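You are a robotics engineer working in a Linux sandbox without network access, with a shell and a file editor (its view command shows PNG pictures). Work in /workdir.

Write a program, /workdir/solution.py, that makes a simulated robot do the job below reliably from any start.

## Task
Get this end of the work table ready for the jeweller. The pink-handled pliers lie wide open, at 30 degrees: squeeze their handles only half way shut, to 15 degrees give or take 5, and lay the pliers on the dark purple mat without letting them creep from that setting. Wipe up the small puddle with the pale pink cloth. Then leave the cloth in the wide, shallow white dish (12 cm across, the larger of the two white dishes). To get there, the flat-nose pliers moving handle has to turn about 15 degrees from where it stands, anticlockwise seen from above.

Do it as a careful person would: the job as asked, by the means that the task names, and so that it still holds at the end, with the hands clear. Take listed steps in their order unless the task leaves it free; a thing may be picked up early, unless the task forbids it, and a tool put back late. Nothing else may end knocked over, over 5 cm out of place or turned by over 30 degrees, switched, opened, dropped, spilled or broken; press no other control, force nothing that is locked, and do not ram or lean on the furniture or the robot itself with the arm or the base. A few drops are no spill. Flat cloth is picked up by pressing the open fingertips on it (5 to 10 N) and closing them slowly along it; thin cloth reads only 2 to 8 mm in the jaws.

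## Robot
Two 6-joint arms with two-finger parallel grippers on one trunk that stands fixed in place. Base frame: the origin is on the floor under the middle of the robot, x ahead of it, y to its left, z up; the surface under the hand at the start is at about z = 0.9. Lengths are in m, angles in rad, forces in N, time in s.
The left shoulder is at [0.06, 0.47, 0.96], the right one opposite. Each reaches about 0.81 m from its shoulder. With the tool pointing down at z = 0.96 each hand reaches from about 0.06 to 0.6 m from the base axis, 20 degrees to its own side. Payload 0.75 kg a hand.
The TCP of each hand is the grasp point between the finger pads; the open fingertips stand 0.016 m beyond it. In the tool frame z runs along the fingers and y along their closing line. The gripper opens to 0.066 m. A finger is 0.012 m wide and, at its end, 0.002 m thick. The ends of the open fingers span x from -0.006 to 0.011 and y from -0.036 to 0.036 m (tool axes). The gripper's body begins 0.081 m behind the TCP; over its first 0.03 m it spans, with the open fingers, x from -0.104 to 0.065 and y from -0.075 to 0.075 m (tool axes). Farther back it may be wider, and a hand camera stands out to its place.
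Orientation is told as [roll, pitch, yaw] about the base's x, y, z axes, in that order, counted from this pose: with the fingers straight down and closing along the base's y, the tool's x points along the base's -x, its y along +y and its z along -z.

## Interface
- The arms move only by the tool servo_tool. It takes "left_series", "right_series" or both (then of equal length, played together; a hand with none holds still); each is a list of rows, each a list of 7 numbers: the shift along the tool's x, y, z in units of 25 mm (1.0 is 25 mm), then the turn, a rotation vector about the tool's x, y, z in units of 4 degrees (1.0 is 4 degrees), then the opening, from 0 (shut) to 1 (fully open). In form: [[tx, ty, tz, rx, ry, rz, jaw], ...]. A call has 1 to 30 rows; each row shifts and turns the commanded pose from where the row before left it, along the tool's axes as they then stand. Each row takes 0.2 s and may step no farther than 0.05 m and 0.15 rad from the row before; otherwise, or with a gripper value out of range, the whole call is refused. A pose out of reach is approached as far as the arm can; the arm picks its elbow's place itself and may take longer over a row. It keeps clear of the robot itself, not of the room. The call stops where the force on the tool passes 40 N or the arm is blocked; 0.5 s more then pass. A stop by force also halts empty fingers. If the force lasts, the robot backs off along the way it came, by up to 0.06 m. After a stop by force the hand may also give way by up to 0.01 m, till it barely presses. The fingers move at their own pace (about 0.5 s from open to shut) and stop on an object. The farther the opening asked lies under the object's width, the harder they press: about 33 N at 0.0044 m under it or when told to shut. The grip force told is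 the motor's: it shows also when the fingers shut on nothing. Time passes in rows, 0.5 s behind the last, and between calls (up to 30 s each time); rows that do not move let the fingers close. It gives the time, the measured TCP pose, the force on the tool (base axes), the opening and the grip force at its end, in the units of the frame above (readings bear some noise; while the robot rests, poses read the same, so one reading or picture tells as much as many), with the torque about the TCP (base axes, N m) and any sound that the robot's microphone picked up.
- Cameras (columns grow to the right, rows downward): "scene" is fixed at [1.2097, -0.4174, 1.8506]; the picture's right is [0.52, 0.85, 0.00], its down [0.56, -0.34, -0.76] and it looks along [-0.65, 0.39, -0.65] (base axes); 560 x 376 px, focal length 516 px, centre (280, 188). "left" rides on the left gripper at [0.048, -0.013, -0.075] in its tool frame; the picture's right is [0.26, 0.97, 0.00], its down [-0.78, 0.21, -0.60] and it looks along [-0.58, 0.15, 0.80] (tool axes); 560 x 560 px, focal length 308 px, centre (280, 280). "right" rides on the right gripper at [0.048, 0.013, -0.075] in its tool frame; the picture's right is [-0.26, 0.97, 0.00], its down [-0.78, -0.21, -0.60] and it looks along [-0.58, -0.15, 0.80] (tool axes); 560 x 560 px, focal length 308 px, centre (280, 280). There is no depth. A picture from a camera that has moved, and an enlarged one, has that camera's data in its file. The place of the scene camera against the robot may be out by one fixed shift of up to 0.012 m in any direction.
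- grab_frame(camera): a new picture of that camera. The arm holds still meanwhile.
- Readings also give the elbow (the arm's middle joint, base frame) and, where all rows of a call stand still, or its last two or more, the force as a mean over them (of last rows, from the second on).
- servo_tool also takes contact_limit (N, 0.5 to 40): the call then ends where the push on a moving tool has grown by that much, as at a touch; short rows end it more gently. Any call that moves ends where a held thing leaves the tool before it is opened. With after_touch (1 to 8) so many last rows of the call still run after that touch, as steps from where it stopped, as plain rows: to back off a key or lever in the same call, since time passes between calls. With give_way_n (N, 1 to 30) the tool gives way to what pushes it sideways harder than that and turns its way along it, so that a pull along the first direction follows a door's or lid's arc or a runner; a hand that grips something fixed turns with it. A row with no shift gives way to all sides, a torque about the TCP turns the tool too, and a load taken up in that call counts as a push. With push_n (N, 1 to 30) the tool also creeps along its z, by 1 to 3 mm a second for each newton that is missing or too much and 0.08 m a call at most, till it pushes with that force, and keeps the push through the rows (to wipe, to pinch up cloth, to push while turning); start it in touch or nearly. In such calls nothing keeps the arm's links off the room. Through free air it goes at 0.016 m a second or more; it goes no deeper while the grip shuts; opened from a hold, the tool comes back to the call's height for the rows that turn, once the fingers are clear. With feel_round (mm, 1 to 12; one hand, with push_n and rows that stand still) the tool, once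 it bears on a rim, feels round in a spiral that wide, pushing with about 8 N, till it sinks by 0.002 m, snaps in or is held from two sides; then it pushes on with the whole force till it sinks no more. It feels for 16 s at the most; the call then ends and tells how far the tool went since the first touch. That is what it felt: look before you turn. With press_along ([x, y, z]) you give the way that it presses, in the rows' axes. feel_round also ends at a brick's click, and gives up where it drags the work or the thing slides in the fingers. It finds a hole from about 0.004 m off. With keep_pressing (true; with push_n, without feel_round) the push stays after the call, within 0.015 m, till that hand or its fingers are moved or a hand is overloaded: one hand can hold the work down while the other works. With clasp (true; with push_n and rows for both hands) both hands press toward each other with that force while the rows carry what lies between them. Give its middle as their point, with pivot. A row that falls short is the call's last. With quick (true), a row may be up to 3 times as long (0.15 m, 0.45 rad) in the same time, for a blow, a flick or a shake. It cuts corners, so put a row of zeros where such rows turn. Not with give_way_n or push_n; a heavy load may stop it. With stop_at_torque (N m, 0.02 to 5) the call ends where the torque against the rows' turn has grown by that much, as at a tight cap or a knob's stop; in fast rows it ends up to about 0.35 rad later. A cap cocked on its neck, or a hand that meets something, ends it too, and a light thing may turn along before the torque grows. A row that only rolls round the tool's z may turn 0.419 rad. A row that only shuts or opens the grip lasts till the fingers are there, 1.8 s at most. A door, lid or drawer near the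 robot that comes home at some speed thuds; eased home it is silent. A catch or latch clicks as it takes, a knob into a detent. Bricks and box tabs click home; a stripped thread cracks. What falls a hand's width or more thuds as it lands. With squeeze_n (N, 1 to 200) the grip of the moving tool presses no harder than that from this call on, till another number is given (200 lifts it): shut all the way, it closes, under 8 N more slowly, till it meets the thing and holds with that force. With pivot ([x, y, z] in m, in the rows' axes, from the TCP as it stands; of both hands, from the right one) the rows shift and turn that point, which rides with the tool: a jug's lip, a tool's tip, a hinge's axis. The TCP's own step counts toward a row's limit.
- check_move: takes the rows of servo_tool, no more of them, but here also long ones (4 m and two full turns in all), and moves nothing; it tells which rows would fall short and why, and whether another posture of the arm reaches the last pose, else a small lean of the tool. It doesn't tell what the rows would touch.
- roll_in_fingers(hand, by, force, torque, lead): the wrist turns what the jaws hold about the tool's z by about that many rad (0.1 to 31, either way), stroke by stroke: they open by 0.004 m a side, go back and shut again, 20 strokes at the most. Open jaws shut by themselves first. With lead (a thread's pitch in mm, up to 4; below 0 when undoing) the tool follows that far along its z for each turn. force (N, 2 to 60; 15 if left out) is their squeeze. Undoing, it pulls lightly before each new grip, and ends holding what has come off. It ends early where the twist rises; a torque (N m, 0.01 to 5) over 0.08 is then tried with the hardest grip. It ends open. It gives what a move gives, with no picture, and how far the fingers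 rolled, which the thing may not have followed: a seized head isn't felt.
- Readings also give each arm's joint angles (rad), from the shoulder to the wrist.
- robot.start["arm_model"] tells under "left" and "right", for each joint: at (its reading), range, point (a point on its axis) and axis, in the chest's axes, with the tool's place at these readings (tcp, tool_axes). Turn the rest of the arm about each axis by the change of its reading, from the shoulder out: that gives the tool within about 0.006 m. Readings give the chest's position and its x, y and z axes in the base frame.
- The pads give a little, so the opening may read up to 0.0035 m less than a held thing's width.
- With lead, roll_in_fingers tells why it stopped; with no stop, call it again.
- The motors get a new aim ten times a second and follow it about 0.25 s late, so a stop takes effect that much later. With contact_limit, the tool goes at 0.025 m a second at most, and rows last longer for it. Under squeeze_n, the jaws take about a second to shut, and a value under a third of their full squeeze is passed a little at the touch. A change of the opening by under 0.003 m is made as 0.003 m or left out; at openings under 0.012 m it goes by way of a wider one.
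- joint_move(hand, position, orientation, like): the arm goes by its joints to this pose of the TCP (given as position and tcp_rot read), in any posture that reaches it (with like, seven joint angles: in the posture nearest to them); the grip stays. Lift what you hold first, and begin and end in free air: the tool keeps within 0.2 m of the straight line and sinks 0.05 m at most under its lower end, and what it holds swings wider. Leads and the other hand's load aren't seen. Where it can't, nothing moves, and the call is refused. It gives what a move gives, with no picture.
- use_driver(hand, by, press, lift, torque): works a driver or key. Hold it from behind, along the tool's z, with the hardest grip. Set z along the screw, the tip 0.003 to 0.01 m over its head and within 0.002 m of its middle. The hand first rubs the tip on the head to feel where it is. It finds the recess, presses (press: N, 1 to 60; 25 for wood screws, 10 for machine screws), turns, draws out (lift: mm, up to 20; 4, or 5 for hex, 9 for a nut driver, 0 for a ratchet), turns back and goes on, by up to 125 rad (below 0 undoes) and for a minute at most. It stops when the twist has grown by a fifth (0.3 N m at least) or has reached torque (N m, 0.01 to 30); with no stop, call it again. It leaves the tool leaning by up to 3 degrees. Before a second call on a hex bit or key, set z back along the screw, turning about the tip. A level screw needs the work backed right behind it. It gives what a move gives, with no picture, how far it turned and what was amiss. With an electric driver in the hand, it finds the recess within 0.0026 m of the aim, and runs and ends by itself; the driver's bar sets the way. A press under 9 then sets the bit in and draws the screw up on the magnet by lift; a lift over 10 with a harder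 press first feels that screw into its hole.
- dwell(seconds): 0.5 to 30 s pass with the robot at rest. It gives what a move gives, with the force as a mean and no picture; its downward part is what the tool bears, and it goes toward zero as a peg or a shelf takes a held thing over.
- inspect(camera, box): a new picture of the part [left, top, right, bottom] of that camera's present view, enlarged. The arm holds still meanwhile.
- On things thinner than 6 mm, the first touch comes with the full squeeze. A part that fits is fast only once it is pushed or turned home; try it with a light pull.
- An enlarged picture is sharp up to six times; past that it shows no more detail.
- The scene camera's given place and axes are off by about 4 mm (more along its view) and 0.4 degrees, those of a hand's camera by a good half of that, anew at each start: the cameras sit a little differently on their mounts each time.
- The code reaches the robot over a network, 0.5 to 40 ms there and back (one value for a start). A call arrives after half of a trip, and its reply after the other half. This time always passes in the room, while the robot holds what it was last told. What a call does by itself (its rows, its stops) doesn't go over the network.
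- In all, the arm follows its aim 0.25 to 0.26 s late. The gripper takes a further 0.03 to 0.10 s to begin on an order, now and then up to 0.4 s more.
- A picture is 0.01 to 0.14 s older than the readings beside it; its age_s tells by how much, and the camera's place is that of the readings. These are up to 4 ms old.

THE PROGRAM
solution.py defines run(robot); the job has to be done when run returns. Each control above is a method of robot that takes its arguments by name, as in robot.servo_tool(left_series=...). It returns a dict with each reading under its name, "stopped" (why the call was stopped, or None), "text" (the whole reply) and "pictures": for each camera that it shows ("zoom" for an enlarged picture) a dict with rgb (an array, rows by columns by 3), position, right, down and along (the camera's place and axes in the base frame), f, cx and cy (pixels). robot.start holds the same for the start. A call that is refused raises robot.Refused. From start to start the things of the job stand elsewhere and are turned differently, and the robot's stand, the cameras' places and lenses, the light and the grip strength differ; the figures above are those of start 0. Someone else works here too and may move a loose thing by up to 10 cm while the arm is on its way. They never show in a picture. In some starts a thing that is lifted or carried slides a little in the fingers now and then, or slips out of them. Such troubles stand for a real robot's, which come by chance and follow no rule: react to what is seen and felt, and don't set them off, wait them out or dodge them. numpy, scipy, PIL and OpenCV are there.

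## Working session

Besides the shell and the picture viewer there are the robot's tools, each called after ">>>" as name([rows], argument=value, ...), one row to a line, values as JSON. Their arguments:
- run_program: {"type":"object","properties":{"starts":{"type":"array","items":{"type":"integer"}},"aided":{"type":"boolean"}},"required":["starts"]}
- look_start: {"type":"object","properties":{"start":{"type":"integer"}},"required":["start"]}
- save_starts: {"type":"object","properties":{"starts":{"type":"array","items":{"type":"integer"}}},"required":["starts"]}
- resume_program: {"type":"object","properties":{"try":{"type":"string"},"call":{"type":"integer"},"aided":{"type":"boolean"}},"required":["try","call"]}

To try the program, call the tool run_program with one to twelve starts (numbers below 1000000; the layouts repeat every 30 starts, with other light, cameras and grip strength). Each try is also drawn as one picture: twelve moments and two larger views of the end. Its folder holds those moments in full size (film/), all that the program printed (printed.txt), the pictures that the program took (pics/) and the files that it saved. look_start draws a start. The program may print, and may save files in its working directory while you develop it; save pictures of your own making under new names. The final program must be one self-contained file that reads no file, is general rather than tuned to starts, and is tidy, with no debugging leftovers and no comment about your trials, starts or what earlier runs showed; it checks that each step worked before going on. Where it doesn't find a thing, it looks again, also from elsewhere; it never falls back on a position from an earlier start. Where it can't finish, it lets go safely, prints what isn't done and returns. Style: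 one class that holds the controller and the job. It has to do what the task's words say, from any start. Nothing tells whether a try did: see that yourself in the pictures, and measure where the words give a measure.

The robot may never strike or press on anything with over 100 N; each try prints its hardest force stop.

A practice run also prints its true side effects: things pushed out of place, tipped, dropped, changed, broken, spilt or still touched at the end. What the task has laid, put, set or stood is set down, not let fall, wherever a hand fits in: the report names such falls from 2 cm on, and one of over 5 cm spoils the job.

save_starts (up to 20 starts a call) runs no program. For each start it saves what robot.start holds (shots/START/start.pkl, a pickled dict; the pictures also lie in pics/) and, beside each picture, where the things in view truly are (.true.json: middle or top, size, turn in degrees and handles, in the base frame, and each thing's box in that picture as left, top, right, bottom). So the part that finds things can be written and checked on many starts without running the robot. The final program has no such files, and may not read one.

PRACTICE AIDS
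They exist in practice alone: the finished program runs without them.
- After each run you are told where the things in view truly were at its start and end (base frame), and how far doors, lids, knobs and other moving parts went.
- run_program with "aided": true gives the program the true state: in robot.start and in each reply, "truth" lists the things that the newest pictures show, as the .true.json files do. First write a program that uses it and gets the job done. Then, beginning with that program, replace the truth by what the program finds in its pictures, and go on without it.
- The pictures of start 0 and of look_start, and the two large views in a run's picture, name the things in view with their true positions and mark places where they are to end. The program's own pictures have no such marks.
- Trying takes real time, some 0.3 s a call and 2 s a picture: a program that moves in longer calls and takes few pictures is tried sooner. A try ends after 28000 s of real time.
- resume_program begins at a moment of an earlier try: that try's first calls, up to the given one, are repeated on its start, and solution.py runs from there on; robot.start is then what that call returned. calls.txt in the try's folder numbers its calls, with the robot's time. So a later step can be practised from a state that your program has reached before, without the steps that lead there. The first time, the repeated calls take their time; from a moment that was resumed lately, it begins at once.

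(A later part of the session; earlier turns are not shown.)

View /workdir/v/a.png

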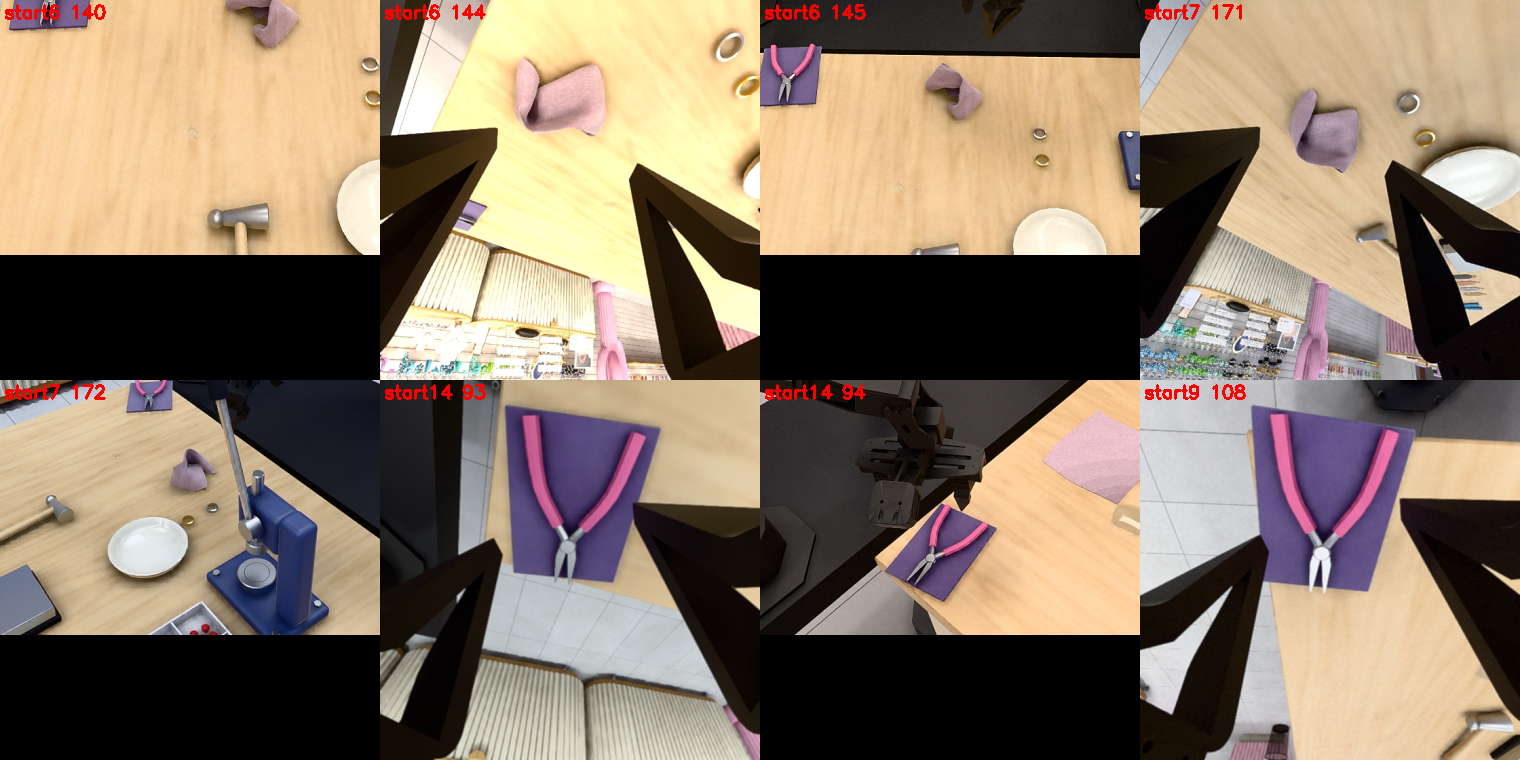

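```bash
cd /workdir && ls && wc -l src/*.py && cat src/a_head.py
```

```text
__pycache__
devbase.py
exp.py
exp_pliers.py
final.py
lg.sh
mk.sh
pics
pud.pkl
reg.py
res.py
runs
shots
solution.py
sq.sh
src
start0
t1.py
t10.py
t11.py
t12.py
t13.py
t14.py
t15.py
t16.py
t17.py
t18.py
t19.py
t2.py
t20.py
t21.py
t22.py
t23.py
t24.py
t25.py
t26.py
t3.py
t4.py
t5.py
t6.py
t7.py
t8.py
t9.py
util.py
v
  589 src/a_head.py
  409 src/b_core.py
  269 src/c_pliers.py
  180 src/d_cloth.py
   55 src/dev.py
   64 src/e_job.py
 1566 total
"""Half shut the pliers and lay them on the mat, wipe up the puddle, leave the cloth in the dish.

All places are kept in the frame of a table map made from the scene camera. The hands' cameras are
matched to that map, which tells how far each hand truly stands from where its motors say it is.
"""
import heapq

import cv2
import numpy as np
from scipy import ndimage
from scipy.spatial.transform import Rotation

TABLE = 0.9
AREA = (0.2, 0.86, -0.56, 0.6)          # the part of the table plane that is searched: x and y limits
MIDDLE = np.array([0.47, 0.0, TABLE])   # the middle of what the hands reach
REACH = (0.7, 0.36)                     # no hand can work on the table beyond this x or y
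UP = np.array([0.0, 0.0, 1.0])
WOOD = np.array([215.0, 185.0, 140.0], np.float32)   # every picture is balanced to this wood colour

# The robot.
HANDS = ('left', 'right')
DOWN = np.diag([-1.0, 1.0, -1.0])
OPENING = 0.066
JAW_STEP = 0.0031                       # the least change of the opening that the fingers follow
TIP = 0.016                             # fingertips beyond the TCP
PAD = np.array([0.002, 0.0, 0.011])     # middle of the part of the pads that meets a grip lying on the table
PAD_EDGE = np.array([0.008, 0.0, 0.012])   # its edge on the camera's side
STRETCH = 0.59                          # shoulder to wrist, at most
# Balls (x, y, z, radius) that hold the gripper, in the tool's frame.
HAND_BALLS = np.array([[0, 0.045, -0.105, 0.04], [0, -0.045, -0.105, 0.04], [0.035, 0.04, -0.095, 0.033],
                       [0.035, -0.04, -0.095, 0.033], [-0.075, 0, -0.105, 0.035], [-0.06, 0, -0.145, 0.035],
                       [0.008, 0.04, -0.05, 0.028], [0.008, -0.04, -0.05, 0.028], [0, 0, -0.155, 0.045]])

# The pliers: the middle line of one grip when they are shut, from the pivot toward the grip's end.
GRIP_LINE = np.array([[18.5, 8.4], [30.0, 13.8], [44.0, 19.3], [58.0, 21.4], [87.6, 22.2]]) / 1000
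GRIP_HALF_WIDTH = 0.0043
HOLD = np.array([0.0447, 0.0165, 0.232])   # the middle of a grip's bend, and the bearing at which it lies between the pads
PLIERS_HALF_HEIGHT = 0.005
HALF_SHUT = np.radians(15)
LEEWAY = np.radians(3.5)                # of the five degrees allowed, what may be used up as seen by a camera
CARRY = 0.033                           # how high over the table they are carried

MAT = np.array([0.13, 0.10, 0.004])
CLOTH = 0.147
HANG = 0.125                            # height of the fingertips at which the pinched cloth hangs clear of the dish
DROPS = 30                              # so many wet points, 2 mm apart, are no more than a few drops
DISH_RADIUS, DISH_HEIGHT = 0.061, 0.021

# The ring press, from the foot of its ram: its blue boxes (base, column, head) and rods of balls that hold all of it.
PRESS_BOXES = np.array([[[-0.05, -0.055, 0], [0.05, 0.1, 0.018]], [[-0.018, 0.052, 0], [0.018, 0.092, 0.185]],
                        [[-0.019, -0.02, 0.125], [0.019, 0.09, 0.185]]])
PRESS_RODS = np.array([[[0, 0.072, 0.02, 0.028], [0, 0.072, 0.165, 0.028]], [[0, 0, 0.02, 0.03], [0, 0, 0.165, 0.028]],
                       [[0.03, 0.025, 0.162, 0.012], [0.03, -0.063, 0.405, 0.016]]])


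def other(hand):
    return HANDS[1 - HANDS.index(hand)]


def turn(vector):
    return Rotation.from_rotvec(vector).as_matrix()


def rotvec(matrix):
    return Rotation.from_matrix(matrix).as_rotvec()


def wrap(angle):
    return (angle + np.pi) % (2 * np.pi) - np.pi


def heading(angle):
    return np.array([np.cos(angle), np.sin(angle), 0.0])


def bearing(vector):
    return float(np.arctan2(vector[1], vector[0]))


def unit(vector):
    return vector / (np.linalg.norm(vector, axis=-1, keepdims=True) + 1e-12)


def at_height(point, z):
    return np.array([point[0], point[1], z])


def aim(yaw, lean=0.0, toward=0.0):
    """Tool axes: pointing down and turned by yaw, then with the fingertips swung toward a bearing."""
    return turn(lean * heading(toward - np.pi / 2)) @ turn(yaw * UP) @ DOWN


def swing_and_yaw(axes):
    """The lean (a level rotation vector) and the yaw that make up these tool axes."""
    side = np.cross(-UP, axes[:, 2])
    swing = unit(side) * np.arctan2(np.linalg.norm(side), -axes[2, 2])
    return swing, bearing(-(turn(-swing) @ axes)[:, 0])


def project(view, points):
    """Pixel coordinates (pixel middles are whole numbers) and depth of points in a view."""
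    local = (np.asarray(points, float) - view['position']) @ view['axes']
    depth = local[..., 2]
    return local[..., :2] / np.maximum(depth, 1e-3)[..., None] * view['f'] + view['centre'], depth


def onto_plane(view, pixels, z):
    """Where the rays of these pixels meet the level plane at height z."""
    flat = (np.asarray(pixels, float) - view['centre']) / view['f']
    rays = np.concatenate([flat, np.ones_like(flat[..., :1])], -1) @ view['axes'].T
    return view['position'] + rays * ((z - view['position'][2]) / np.minimum(rays[..., 2:], -1e-3))


def plane_grid(limits, cell, z):
    xs, ys = np.arange(limits[0], limits[1], cell), np.arange(limits[2], limits[3], cell)
    x, y = np.meshgrid(xs, ys, indexing='ij')
    return np.stack([x, y, np.full_like(x, z)], -1)


def around(point, reach):
    return (point[0] - reach, point[0] + reach, point[1] - reach, point[1] + reach)


def from_above(view, grid, steepness=0.3):
    """The view resampled on a level grid, and where that is really seen (not hidden by the black robot)."""
    pixels, depth = project(view, grid)
    height, width = view['image'].shape[:2]
    u, v = (np.clip(pixels[..., k], -9, 2000).astype(np.float32) for k in (0, 1))
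    seen = (depth > 0.02) & (u > 1) & (u < width - 2) & (v > 1) & (v < height - 2)
    seen &= cv2.remap(view['hidden'], u, v, cv2.INTER_NEAREST) == 0
    seen &= unit(view['position'] - grid)[..., 2] > steepness
    return cv2.remap(view['image'], u, v, cv2.INTER_LINEAR) * seen[..., None], seen


def blur(values, sigma, mask=None):
    """Gaussian blur; with a mask, the mean of the masked values only."""
    values = values.astype(np.float32)
    if mask is None:
        return cv2.GaussianBlur(values, (0, 0), sigma)
    weight = mask.astype(np.float32)
    total = cv2.GaussianBlur(weight, (0, 0), sigma) + 1e-6
    if values.ndim == 3:
        weight, total = weight[..., None], total[..., None]
    return cv2.GaussianBlur(values * weight, (0, 0), sigma) / total


def grow(mask, cells):
    """Widen a mask by so many cells, or narrow it if the number is negative."""
    disc = cv2.getStructuringElement(cv2.MORPH_ELLIPSE, (2 * abs(cells) + 1,) * 2)
    return (cv2.dilate if cells > 0 else cv2.erode)(mask.astype(np.uint8), disc) > 0


def pattern(image, seen):
    """The fine pattern of a picture of the table, free of its brightness and contrast."""
    r, g, b = cv2.split(np.log(image + 8))
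    layers = cv2.merge([(r + g + b) / 3, 2 * (r - b), 2 * g - r - b])
    band = blur(layers, 1.5, seen) - blur(layers, 4.5, seen)
    strength = np.sqrt(blur((band ** 2).sum(2), 6, seen) + 0.006 ** 2)
    return band * (seen / strength)[..., None].astype(np.float32)


def grip_lines(pliers):
    """The middle lines of the two grips for pliers given as (x, y, z, bearing of the grips, opening)."""
    lines = []
    for side in (1, -1):
        line = np.c_[GRIP_LINE * [1, side], np.zeros(len(GRIP_LINE))]
        lines.append(pliers[:3] + line @ turn((pliers[3] + side * pliers[4] / 2) * UP).T)
    return lines


def tube(line):
    """An eight-sided tube as thick as a grip along a level line, as a list of convex pieces."""
    angles = np.arange(8)[:, None] * np.pi / 4 + np.pi / 8
    wide, high = np.array([GRIP_HALF_WIDTH, PLIERS_HALF_HEIGHT]) / np.cos(np.pi / 8)
    across = np.cross(UP, unit(np.gradient(line, axis=0)))
    rings = [p + wide * np.cos(angles) * a + high * np.sin(angles) * UP for p, a in zip(line, across)]
    return [np.vstack(pair) for pair in zip(rings, rings[1:])]


def grip_solids(pliers):
    return [piece for line in grip_lines(pliers) for piece in tube(line)]


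def shank_solids(pliers):
    return [piece for line in grip_lines(pliers) for piece in tube(np.array([pliers[:3], line[0]]))]


def outline(view, solids, corner, shape):
    """How much of each pixel in a window of the view these convex solids cover."""
    canvas = np.zeros((shape[0] * 3, shape[1] * 3), np.uint8)
    for solid in solids:
        pixels = np.clip((project(view, solid)[0] - corner) * 3 + 1, -9000, 9000)
        cv2.fillConvexPoly(canvas, cv2.convexHull(np.round(pixels * 16).astype(np.int32)), 255, cv2.LINE_8, 4)
    return cv2.resize(canvas, shape[::-1], interpolation=cv2.INTER_AREA).astype(np.float32) / 255


def fit_outline(view, cover, seen, solids_of, guess, spread, blurs):
    """Adjust the parameters of a shape till its outline matches a soft mask; gives them and the overlap."""
    pixels = project(view, np.vstack(solids_of(guess)))[0]
    margin = int(4 * blurs[0] + 6)
    low = np.clip(pixels.min(0) - margin, 0, cover.shape[::-1]).astype(int)
    high = np.clip(pixels.max(0) + margin, 0, cover.shape[::-1]).astype(int)
    if (high - low).min() < 12:
        return guess, 0.0
    cover, seen = (a[low[1]:high[1], low[0]:high[0]] for a in (cover, seen))
    nudges = np.diag(spread) / 15
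    state = np.array(guess, float)

    def drawn(parameters):
        return outline(view, solids_of(parameters), low, cover.shape) * seen

    for sigma in blurs:
        for _ in range(3):
            miss = blur(cover * seen - drawn(state), sigma).ravel()
            slopes = np.stack([blur(drawn(state + d) - drawn(state - d), sigma).ravel() * 7.5 for d in nudges], 1)
            step = np.linalg.solve(slopes.T @ slopes + 0.3 * np.eye(len(state)),
                                   slopes.T @ miss - 0.3 * (state - guess) / spread)
            state += np.clip(step, -1, 1) * spread
    model = drawn(state)
    near = grow(model > 0.3, 4) & seen
    return state, float(np.minimum(model, cover)[near].sum() / (np.maximum(model, cover)[near].sum() + 20))


def make_view(picture, area=AREA):
    """A picture with its camera, balanced on the wood's colour, and the part of the table plane to search in it."""
    axes = np.stack([picture[name] for name in ('right', 'down', 'along')], 1)
    view = {'position': np.array(picture['position'], float), 'axes': turn(rotvec(axes)), 'f': picture['f'],
            'centre': np.array([picture['cx'], picture['cy']]) - 0.5, 'area': area}
    image = cv2.GaussianBlur(picture['rgb'].astype(np.float32), (0, 0), 0.7)
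    rows, columns = np.mgrid[0:image.shape[0]:4, 0:image.shape[1]:4]
    x, y, _ = np.moveaxis(onto_plane(view, np.stack([columns, rows], -1), TABLE), -1, 0)
    colours = image[::4, ::4][(x > area[0]) & (x < area[1]) & (y > area[2]) & (y < area[3])]
    r, g, b = colours.T
    woody = colours[(r > 1.17 * b) & (g > 1.07 * b) & (r >= g) & (r > 90)]
    if len(woody) > 100:
        image *= WOOD / np.median(woody, 0)
    view['image'] = image
    view['hidden'] = grow(grow(image.max(2) < 58, -1), 5).astype(np.uint8)
    return view


def pinkness(image):
    """Red over green, as on the grips; red things with no blue in them don't count."""
    r, g, b = cv2.split(image)
    return np.where(b > 0.9 * g, r - g, np.minimum(r - g, 35))


def find_pliers(view, base=TABLE, guess=None):
    """The pliers in a view, or None: their pose (x, y, z, bearing of the grips, opening), how much farther off
    they are by their size than the view's pose says, how well they fit and what share of them shows."""
    z = base + PLIERS_HALF_HEIGHT
    if guess is None:
        cell, half = 0.002, 50
        grid = plane_grid(view['area'], cell, z)
        image, seen = from_above(view, grid)
        pink = np.clip((pinkness(image) - 50) / 30, 0, 1)
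        evidence = np.pad((pink - 0.3) * seen, half).astype(np.float32)
        best = 25
        for opening in np.radians([0, 10, 20, 30]):
            for angle in np.radians(np.arange(0, 360, 8)):
                shape = np.zeros((2 * half + 1,) * 2, np.float32)
                for line in grip_lines(np.array([0, 0, 0, angle, opening])):
                    cv2.polylines(shape, [np.round(line[:, 1::-1] / cell + half).astype(np.int32)], False, 1, 3)
                _, score, _, (j, i) = cv2.minMaxLoc(cv2.matchTemplate(evidence, shape, cv2.TM_CCORR))
                if score > best:
                    best, guess = score, np.r_[grid[i, j], angle, opening]
        if guess is None:
            return None
    pink = pinkness(view['image'])
    covered = outline(view, grip_solids(guess), np.zeros(2), pink.shape) > 0.5
    if covered.sum() < 20:
        return None
    level = max(np.percentile(pink[grow(covered, 4)], 90), 70)
    cover = np.clip((pink - (level + 30) / 2) / (0.6 * (level - 30)) + 0.5, 0, 1)
    sight = guess[:3] - view['position']
    per_mm = view['f'] / np.linalg.norm(sight) / 1000

    def pliers_of(state):
        return np.r_[view['position'] + (at_height(state, z) - view['position']) * state[2], state[3:]]

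    state, seen = np.r_[guess[:2], 1.0, guess[3:]], view['hidden'] == 0
    for blurs in ([max(1.0, 3 * per_mm), max(0.8, 1.5 * per_mm)], [max(0.7, 0.7 * per_mm)]):
        state, overlap = fit_outline(view, cover, seen, lambda s: grip_solids(pliers_of(s)), state,
                                     np.array([0.006, 0.006, 0.04, 0.15, 0.15]), blurs)
        # Seen from the jaws' side, the steel shanks hide the near ends of the grips.
        if (pliers_of(state)[:3] - view['position']) @ heading(state[3]) > 0:
            seen = seen & (outline(view, shank_solids(pliers_of(state)), np.zeros(2), pink.shape) < 0.5)
    pixels = project(view, np.vstack([np.linspace(line[:-1], line[1:], 5).reshape(-1, 3)
                                      for line in grip_lines(pliers_of(state))]))[0]
    shown = ndimage.map_coordinates((view['hidden'] == 0).astype(float), pixels.T[::-1], order=0).reshape(2, -1)
    if overlap < 0.62 or shown.mean(1).min() < 0.2 or not -0.12 < state[4] < 0.65 or abs(state[2] - 1) > 0.2:
        return None
    return {'pose': np.r_[state[:2], z, state[3:]], 'scale': state[2], 'overlap': overlap, 'shown': shown.mean()}


def shifted(view, rotation, shift):
    return dict(view, axes=turn(rotation) @ view['axes'], position=view['position'] + shift)


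def match_to_map(view, scene_views, search):
    """Correct a hand camera's pose so that its picture lies on the scene camera's; gives it and the likeness."""
    prior = view
    height = view['position'][2] - TABLE
    middle = view['position'] + at_height(view['axes'][:, 2], 0) * height * 0.8
    total, likeness = np.zeros(6), 0.0
    finest = float(np.clip(height / 130, 0.0011, 0.002))
    for cell, rounds in ((0.004, 7), ((0.004 * finest) ** 0.5, 5), (finest, 4)):
        grid = plane_grid(around(middle, 1.15 * height + search), cell, TABLE)
        chart, charted = np.zeros(grid.shape, np.float32), np.zeros(grid.shape[:2], bool)
        for scene in scene_views:
            image, seen = from_above(scene, grid)
            chart[seen] = image[seen]
            charted |= seen
        charted &= grow(chart[..., 0] - chart[..., 2] > 45, int(0.02 / cell))
        known = pattern(chart, charted)
        known_slopes = np.gradient(known, cell, axis=(0, 1))
        smooth = dict(view, image=blur(view['image'], 0.35 * cell * view['f'] / height))
        if cell == 0.004:
            span = int(search / cell)
            scores = cv2.matchTemplate(np.pad(known, ((span, span), (span, span), (0, 0))),
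                                       pattern(*from_above(smooth, grid)), cv2.TM_CCORR)
            total[3:5] = (np.array(np.unravel_index(scores.argmax(), scores.shape)) - span) * cell
        for _ in range(rounds):
            smooth = shifted(dict(prior, image=smooth['image']), total[:3], total[3:])
            image, seen = from_above(smooth, grid)
            both = grow(seen & charted, -3)
            if both.sum() < 200:
                return prior, 0.0
            own = pattern(image, seen)
            agree, own_power, known_power = cv2.split(blur(
                cv2.merge([(own * known).sum(2), (own ** 2).sum(2), (known ** 2).sum(2)]), 7, both))
            likeness = np.clip(agree / np.sqrt(own_power * known_power + 1e-6), 0, 1)[both]
            rays = grid[both] - smooth['position']
            weight = likeness * unit(rays)[:, 2] ** 2
            # How a seen point slides on the table as the camera turns and shifts.
            moves = np.stack([np.cross(axis, rays) for axis in np.eye(3)]
                             + [np.broadcast_to(axis, rays.shape) for axis in np.eye(3)], -1)
            slides = moves[:, :2] - (rays[:, :2] / rays[:, 2:])[..., None] * moves[:, 2:]
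            slopes = np.stack([(a + b)[both] / 2 for a, b in zip(np.gradient(own, cell, axis=(0, 1)), known_slopes)], -1)
            jacobian = ((slopes @ slides) * weight[:, None, None]).reshape(-1, 6)
            miss = ((own - known)[both] * weight[:, None]).ravel()
            pull = np.array([300.0] * 3 + [3000.0] * 3)
            total += 1.3 * np.linalg.solve(jacobian.T @ jacobian + np.diag(pull), jacobian.T @ miss - pull * total)
    return shifted(prior, total[:3], total[3:]), float(np.average(likeness, weights=unit(rays)[:, 2] ** 4))


def mount_error(view, width):
    """How far a hand's camera (posed in the tool's frame) is from its given place, told by the open fingertips."""
    rows, columns = np.nonzero(view['image'].max(2) < 95)
    dark = np.c_[columns, rows]
    slopes, misses = [], []
    for side in (-1, 1):
        tip = np.array([0.008, side * (width / 2 + 0.0013), 0.015])
        expected = project(view, tip)[0]
        slope = (project(view, tip + 0.001 * np.eye(3))[0] - expected).T
        near = dark[np.linalg.norm(dark - expected, axis=1) < 30]
        if len(near) < 100:
            return None
        found = near[np.argsort(near @ slope @ [1, 0, 1])[-20:]].mean(0)
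        if np.linalg.norm(found - expected) > 22:
            return None
        slopes.append(slope)
        misses.append(found - expected)
    return -np.linalg.lstsq(np.vstack(slopes), np.concatenate(misses), rcond=None)[0] / 1000


def span_across_grips(opening, along):
    """How wide the pliers are across their grips, so far behind the pivot."""
    line = grip_lines(np.array([0, 0, 0, 0, opening]))[0]
    edge = line + GRIP_HALF_WIDTH * np.cross(UP, unit(np.gradient(line, axis=0)))
    return 2 * float(np.interp(along, edge[:, 0], edge[:, 1]))


def box(low, high):
    return np.array([[x, y, z] for x in (low[0], high[0]) for y in (low[1], high[1]) for z in (low[2], high[2])])


def blobs(mask):
    """The connected parts of a mask, the largest first."""
    labels, count = ndimage.label(mask)
    sizes = ndimage.sum(mask, labels, range(1, count + 1))
    return [labels == index + 1 for index in np.argsort(sizes)[::-1][:8]]


def tints(image):
    """Red over green and blue over green, which shade leaves nearly alone."""
    r, g, b = cv2.split(image + 4)
    return r / g, b / g


def cloth_colour(image):
    red, blue = tints(image)
    return (red > 1.07) & (red < 1.4) & (blue > 0.94) & (blue < 1.03 * red) & (image[..., 1] > 60)


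def spread_out(view, mask, z, cell=0.002):
    """A mask of a view laid on the level plane at height z, cleared of specks; also its grid and what is seen."""
    grid = plane_grid(view['area'], cell, z)
    flat, seen = from_above(dict(view, image=cv2.merge([mask.astype(np.float32)] * 3)), grid)
    return grow(grow(flat[..., 0] > 0.5, -2), 2), grid, seen


def blurs_for(view, point):
    per_mm = view['f'] / np.linalg.norm(view['position'] - point) / 1000
    return [max(1.5, 5 * per_mm), max(0.8, 1.5 * per_mm)]


def find_mat(view, guess=None):
    """The mat as (x, y, z of its top, bearing of its long side), or None. With a guess, a part of it is enough."""
    red, blue = tints(view['image'])
    sure = (blue > 1.22) & (blue > 1.08 * red) & (red > 1.0)
    purple = np.clip((blue - 1.03) / 0.3 + 0.5, 0, 1) * grow(sure, 3)
    flat, grid, _ = spread_out(view, sure, TABLE + MAT[2])
    parts = blobs(grow(grow(flat, 6), -6))
    share = parts[0].sum() * 0.002 ** 2 / (MAT[0] * MAT[1]) if parts else 0.0
    if not (0.6 if guess is None else 0.2) < share < 1.5:
        return None
    (x, y), _, angle = cv2.minAreaRect(grid[parts[0]][:, :2].astype(np.float32))
    if guess is None:
        starts = [[x, y, np.radians(angle + quarter)] for quarter in (0, 90)]
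    else:
        starts = [guess[[0, 1, 3]]] + [[x, y, guess[3] + turned] for turned in (0, 0.6, -0.6)]
    blurs = blurs_for(view, [x, y, TABLE])
    steel = (purple < 0.5) & (red - blue < 0.1) & grow(sure, int(2 * blurs[0]))
    seen = (view['hidden'] == 0) & ~grow(pinkness(view['image']) > 60, 2) & ~steel
    slab = box(-MAT / 2, MAT / 2)
    best, mat = 0.75, None
    for state in np.array(starts):
        for sigmas in ([1.5 * blurs[0]], blurs):
            state, overlap = fit_outline(view, purple, seen,
                                         lambda s: [at_height(s, TABLE + MAT[2] / 2) + slab @ turn(s[2] * UP).T],
                                         state, np.array([0.012, 0.012, 0.15]), sigmas)
        fit = np.array([state[0], state[1], TABLE + MAT[2], state[2]])
        score = overlap * (inside_mat(fit, grid[parts[0]]) > -0.004).mean()
        if score > best:
            best, mat = score + 0.02, fit
        if best > 0.95:
            break
    return mat


def find_cloth(view, base=TABLE):
    """The cloth in a view, or None: its middle, its outline on the table and what share of its edge shows."""
    mask, z = cloth_colour(view['image']), base
    for _ in range(2):
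        flat, grid, seen = spread_out(view, mask, z)
        parts = blobs(grow(grow(flat, 6), -6))
        if not parts or parts[0].sum() * 0.002 ** 2 < 0.07 * CLOTH ** 2:
            return None
        hull = cv2.convexHull(grid[parts[0]][:, :2].astype(np.float32))
        moments = cv2.moments(hull)
        # The less table it covers, the higher it is heaped.
        z = base + 0.025 * np.clip(1.3 - 1.5 * moments['m00'] / CLOTH ** 2, 0, 1)
    edge = grow(parts[0], 3) & ~parts[0]
    return {'middle': np.array([moments['m10'] / moments['m00'], moments['m01'] / moments['m00'], base]),
            'outline': hull[:, 0], 'shown': seen[edge].mean(), 'height': 2 * (z - base)}


def cloth_overlap(view, cloth):
    """How well a view agrees with the outline that the cloth had in an earlier one."""
    flat, grid, seen = spread_out(view, cloth_colour(view['image']), cloth['middle'][2] + cloth['height'] / 2)
    corners = np.round((cloth['outline'] - grid[0, 0, :2])[:, ::-1] / 0.002).astype(np.int32)
    expected = cv2.fillConvexPoly(np.zeros(flat.shape, np.uint8), corners, 1) > 0
    return (flat & expected).sum() / (((flat | expected) & seen).sum() + 1)


def wetness(view, limits):
    """Points of the table, how much darker and less yellow than the wood round them they look, and which are bare.
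    The grain, which is darker and more yellow, cancels out."""
    grid = plane_grid(limits, 0.002, TABLE)
    image, seen = from_above(view, grid)
    red, blue = tints(image)
    woody = seen & (red > 1.03) & (red < 1.3) & (blue > 0.66) & (blue < 0.92)
    glints = seen & (image[..., 1] > WOOD[1]) & (red < 1.1) & (blue > 0.8) & (blue < 1.02)
    glints &= ~grow(grow(glints & ~woody, -4), 8)
    bare = grow(woody | glints, -4)
    level = np.log(blue) - 0.4 * np.log(image[..., 1] + 4)
    dry = bare & ~grow(level - blur(level, 20, bare) > 0.03, 2)
    return grid, blur(np.minimum(level - blur(level, 12, dry), 0.12), 1.0, bare) * bare, bare


def find_puddle(view):
    """The points of the table that the puddle covers, or None. Unlike a shadow, it has dry wood round most of it."""
    near, far, right, left = view['area']
    grid, wet, bare = wetness(view, (near + 0.05, min(far, REACH[0]), right + 0.05, min(left, REACH[1])))
    best, points = 0.38, None
    for part in blobs(grow(grow(grow(wet > 0.045, 3), -8), 5)):
        dry = (bare & (wet < 0.03))[grow(part, 7) & ~grow(part, 3)].mean()
        area = part.sum() * 0.002 ** 2
        score = dry * min(1.0, area / 0.0018) ** 2 * (area < 0.008) * ((wet[part] > 0.04) & (wet[part] < 0.119)).mean()
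        if score > best:
            best, points = score, grid[part]
    return points


def find_drops(view, middle):
    """The points that are still wet round a place on the table; None if the place doesn't show well."""
    grid, wet, bare = wetness(view, around(middle, 0.15))
    distance = np.linalg.norm(grid - middle, axis=-1)
    if bare[distance < 0.04].mean() < 0.85:
        return None
    return grid[grow(grow(wet > 0.045, -1), 1) & (distance < 0.08)]


def dish_solid(x, y, scale=1.0):
    ring = np.array([heading(angle) for angle in np.arange(24) * np.pi / 12]) * DISH_RADIUS * scale
    return [x, y, TABLE] + np.vstack([ring + DISH_HEIGHT * UP, 0.65 * ring])


def find_dish(view, near=None):
    """The middle of the wide white dish's bottom, or None. The cloth may hide all but its rim."""
    red, blue = tints(view['image'])
    white = (red < 1.09) & (blue > 0.85) & (blue < 1.08) & (view['image'][..., 1] > 70)
    view = dict(view, hidden=view['hidden'] | grow(grow(cloth_colour(view['image']), -2), 6))
    flat, grid, seen = spread_out(view, white, TABLE + DISH_HEIGHT, 0.002)
    radii = np.hypot(*np.mgrid[-42:43, -42:43]) * 0.002 / DISH_RADIUS
    rim, outside = (cv2.filter2D(np.where(flat, 1.0, -1.0) * seen, -1, ring / ring.sum(), borderType=cv2.BORDER_CONSTANT)
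                    for ring in (abs(radii - 0.8) < 0.15, abs(radii - 1.22) < 0.12))
    scores = (rim - outside) * (rim > 0.15) * (grid[..., 0] < REACH[0] + 0.03)
    if near is not None:
        scores *= np.linalg.norm((grid - near)[..., :2], axis=-1) < 0.125
    best, dish = 0.88, None
    for _ in range(3):
        spot = grid[np.unravel_index(scores.argmax(), scores.shape)]
        if scores.max() < 0.6:
            break
        scores *= np.linalg.norm(grid - spot, axis=-1) > 0.06
        state, overlap = fit_outline(view, white.astype(np.float32), view['hidden'] == 0, lambda s: [dish_solid(*s)],
                                     np.r_[spot[:2], 1.0], np.array([0.01, 0.01, 0.06]), blurs_for(view, spot))
        if overlap > best and abs(state[2] - 1) < 0.12 and np.linalg.norm(state[:2] - spot[:2]) < 0.015:
            best, dish = overlap, np.array([state[0], state[1], TABLE + 0.004])
    return dish


def cloth_in_dish(view, dish):
    """Whether the cloth shows in the dish, with hardly any of it hanging over the rim."""
    cloth = find_cloth(view, dish[2])
    if cloth is None or np.linalg.norm(cloth['middle'] - dish) > 0.035:
        return False
    solid = dish_solid(*dish[:2], 1.1)
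    room = outline(view, [np.vstack([solid, solid[24:] + 0.06 * UP])], np.zeros(2), view['hidden'].shape) > 0.5
    parts = [part for part in blobs(grow(grow(cloth_colour(view['image']), -1), 1)) if (part & room).any()]
    return bool(parts) and room[np.any(parts, axis=0)].mean() > 0.92


def find_press(view):
    """The foot of the ram of the blue press, the one tall thing near the work, which stands square; or None."""
    red, blue = tints(view['image'])
    cover = ((blue > 1.45 * red) & (red < 1.0)).astype(np.float32)
    inner = np.vstack([box(*np.linspace(low, high, 7)[[k, -1 - k]]) for low, high in PRESS_BOXES for k in (1, 2)])
    spots = plane_grid(view['area'], 0.008, TABLE).reshape(-1, 1, 3)
    pixels, depth = project(view, spots + inner)
    u, v = (np.clip(pixels[..., k], -9, 2000).astype(np.float32) for k in (0, 1))
    scores = (cv2.remap(blur(cover, 2), u, v, cv2.INTER_LINEAR) * (depth > 0.05)).mean(1)
    if scores.max() < 0.42:
        return None
    spot = spots[scores.argmax(), 0]
    state, overlap = fit_outline(view, cover, (cover > 0) | (view['hidden'] == 0) & (abs(red - blue) > 0.15),
                                 lambda s: [at_height(s, TABLE) + box(*limits) for limits in PRESS_BOXES],
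                                 spot[:2], np.array([0.012, 0.012]), blurs_for(view, spot))
    return at_height(state, TABLE) if overlap > 0.55 else None


def find_table(view):
    """The area to search, cut back to the table's near edge and its right end, with a margin for what overhangs."""
    red, blue = tints(view['image'])
    flat, grid, _ = spread_out(view, (red > 1.07) & (blue < 0.84), TABLE, 0.004)
    x, y, _ = grid[blobs(flat)[0]].T
    return x.min() - 0.04, AREA[1], y.min() - 0.04, AREA[3]


def find_room(view, shoulders):
    """A bare place for the heaped cloth that both arms reach as easily as may be."""
    red, blue = tints(view['image'])
    bare, grid, _ = spread_out(view, (red > 1.03) & (blue > 0.66) & (blue < 0.88) | grow(cloth_colour(view['image']), 3),
                               TABLE)
    room = ndimage.distance_transform_edt(np.pad(bare, 1))[1:-1, 1:-1] * 0.002
    cost = np.max([np.linalg.norm(grid - shoulder, axis=-1) for shoulder in shoulders], 0) + 4 * np.maximum(0.08 - room, 0)
    return grid[np.unravel_index(cost.argmin(), cost.shape)]


def inside_mat(mat, points):
    """How far points lie inside the mat's edge (below zero: outside)."""
    local = (np.asarray(points)[..., :3] - mat[:3]) @ turn(mat[3] * UP)
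    return (MAT[:2] / 2 - np.abs(local[..., :2])).min(-1)


def pliers_middle(pliers):
    return pliers[:3] + 0.022 * heading(pliers[3])
```

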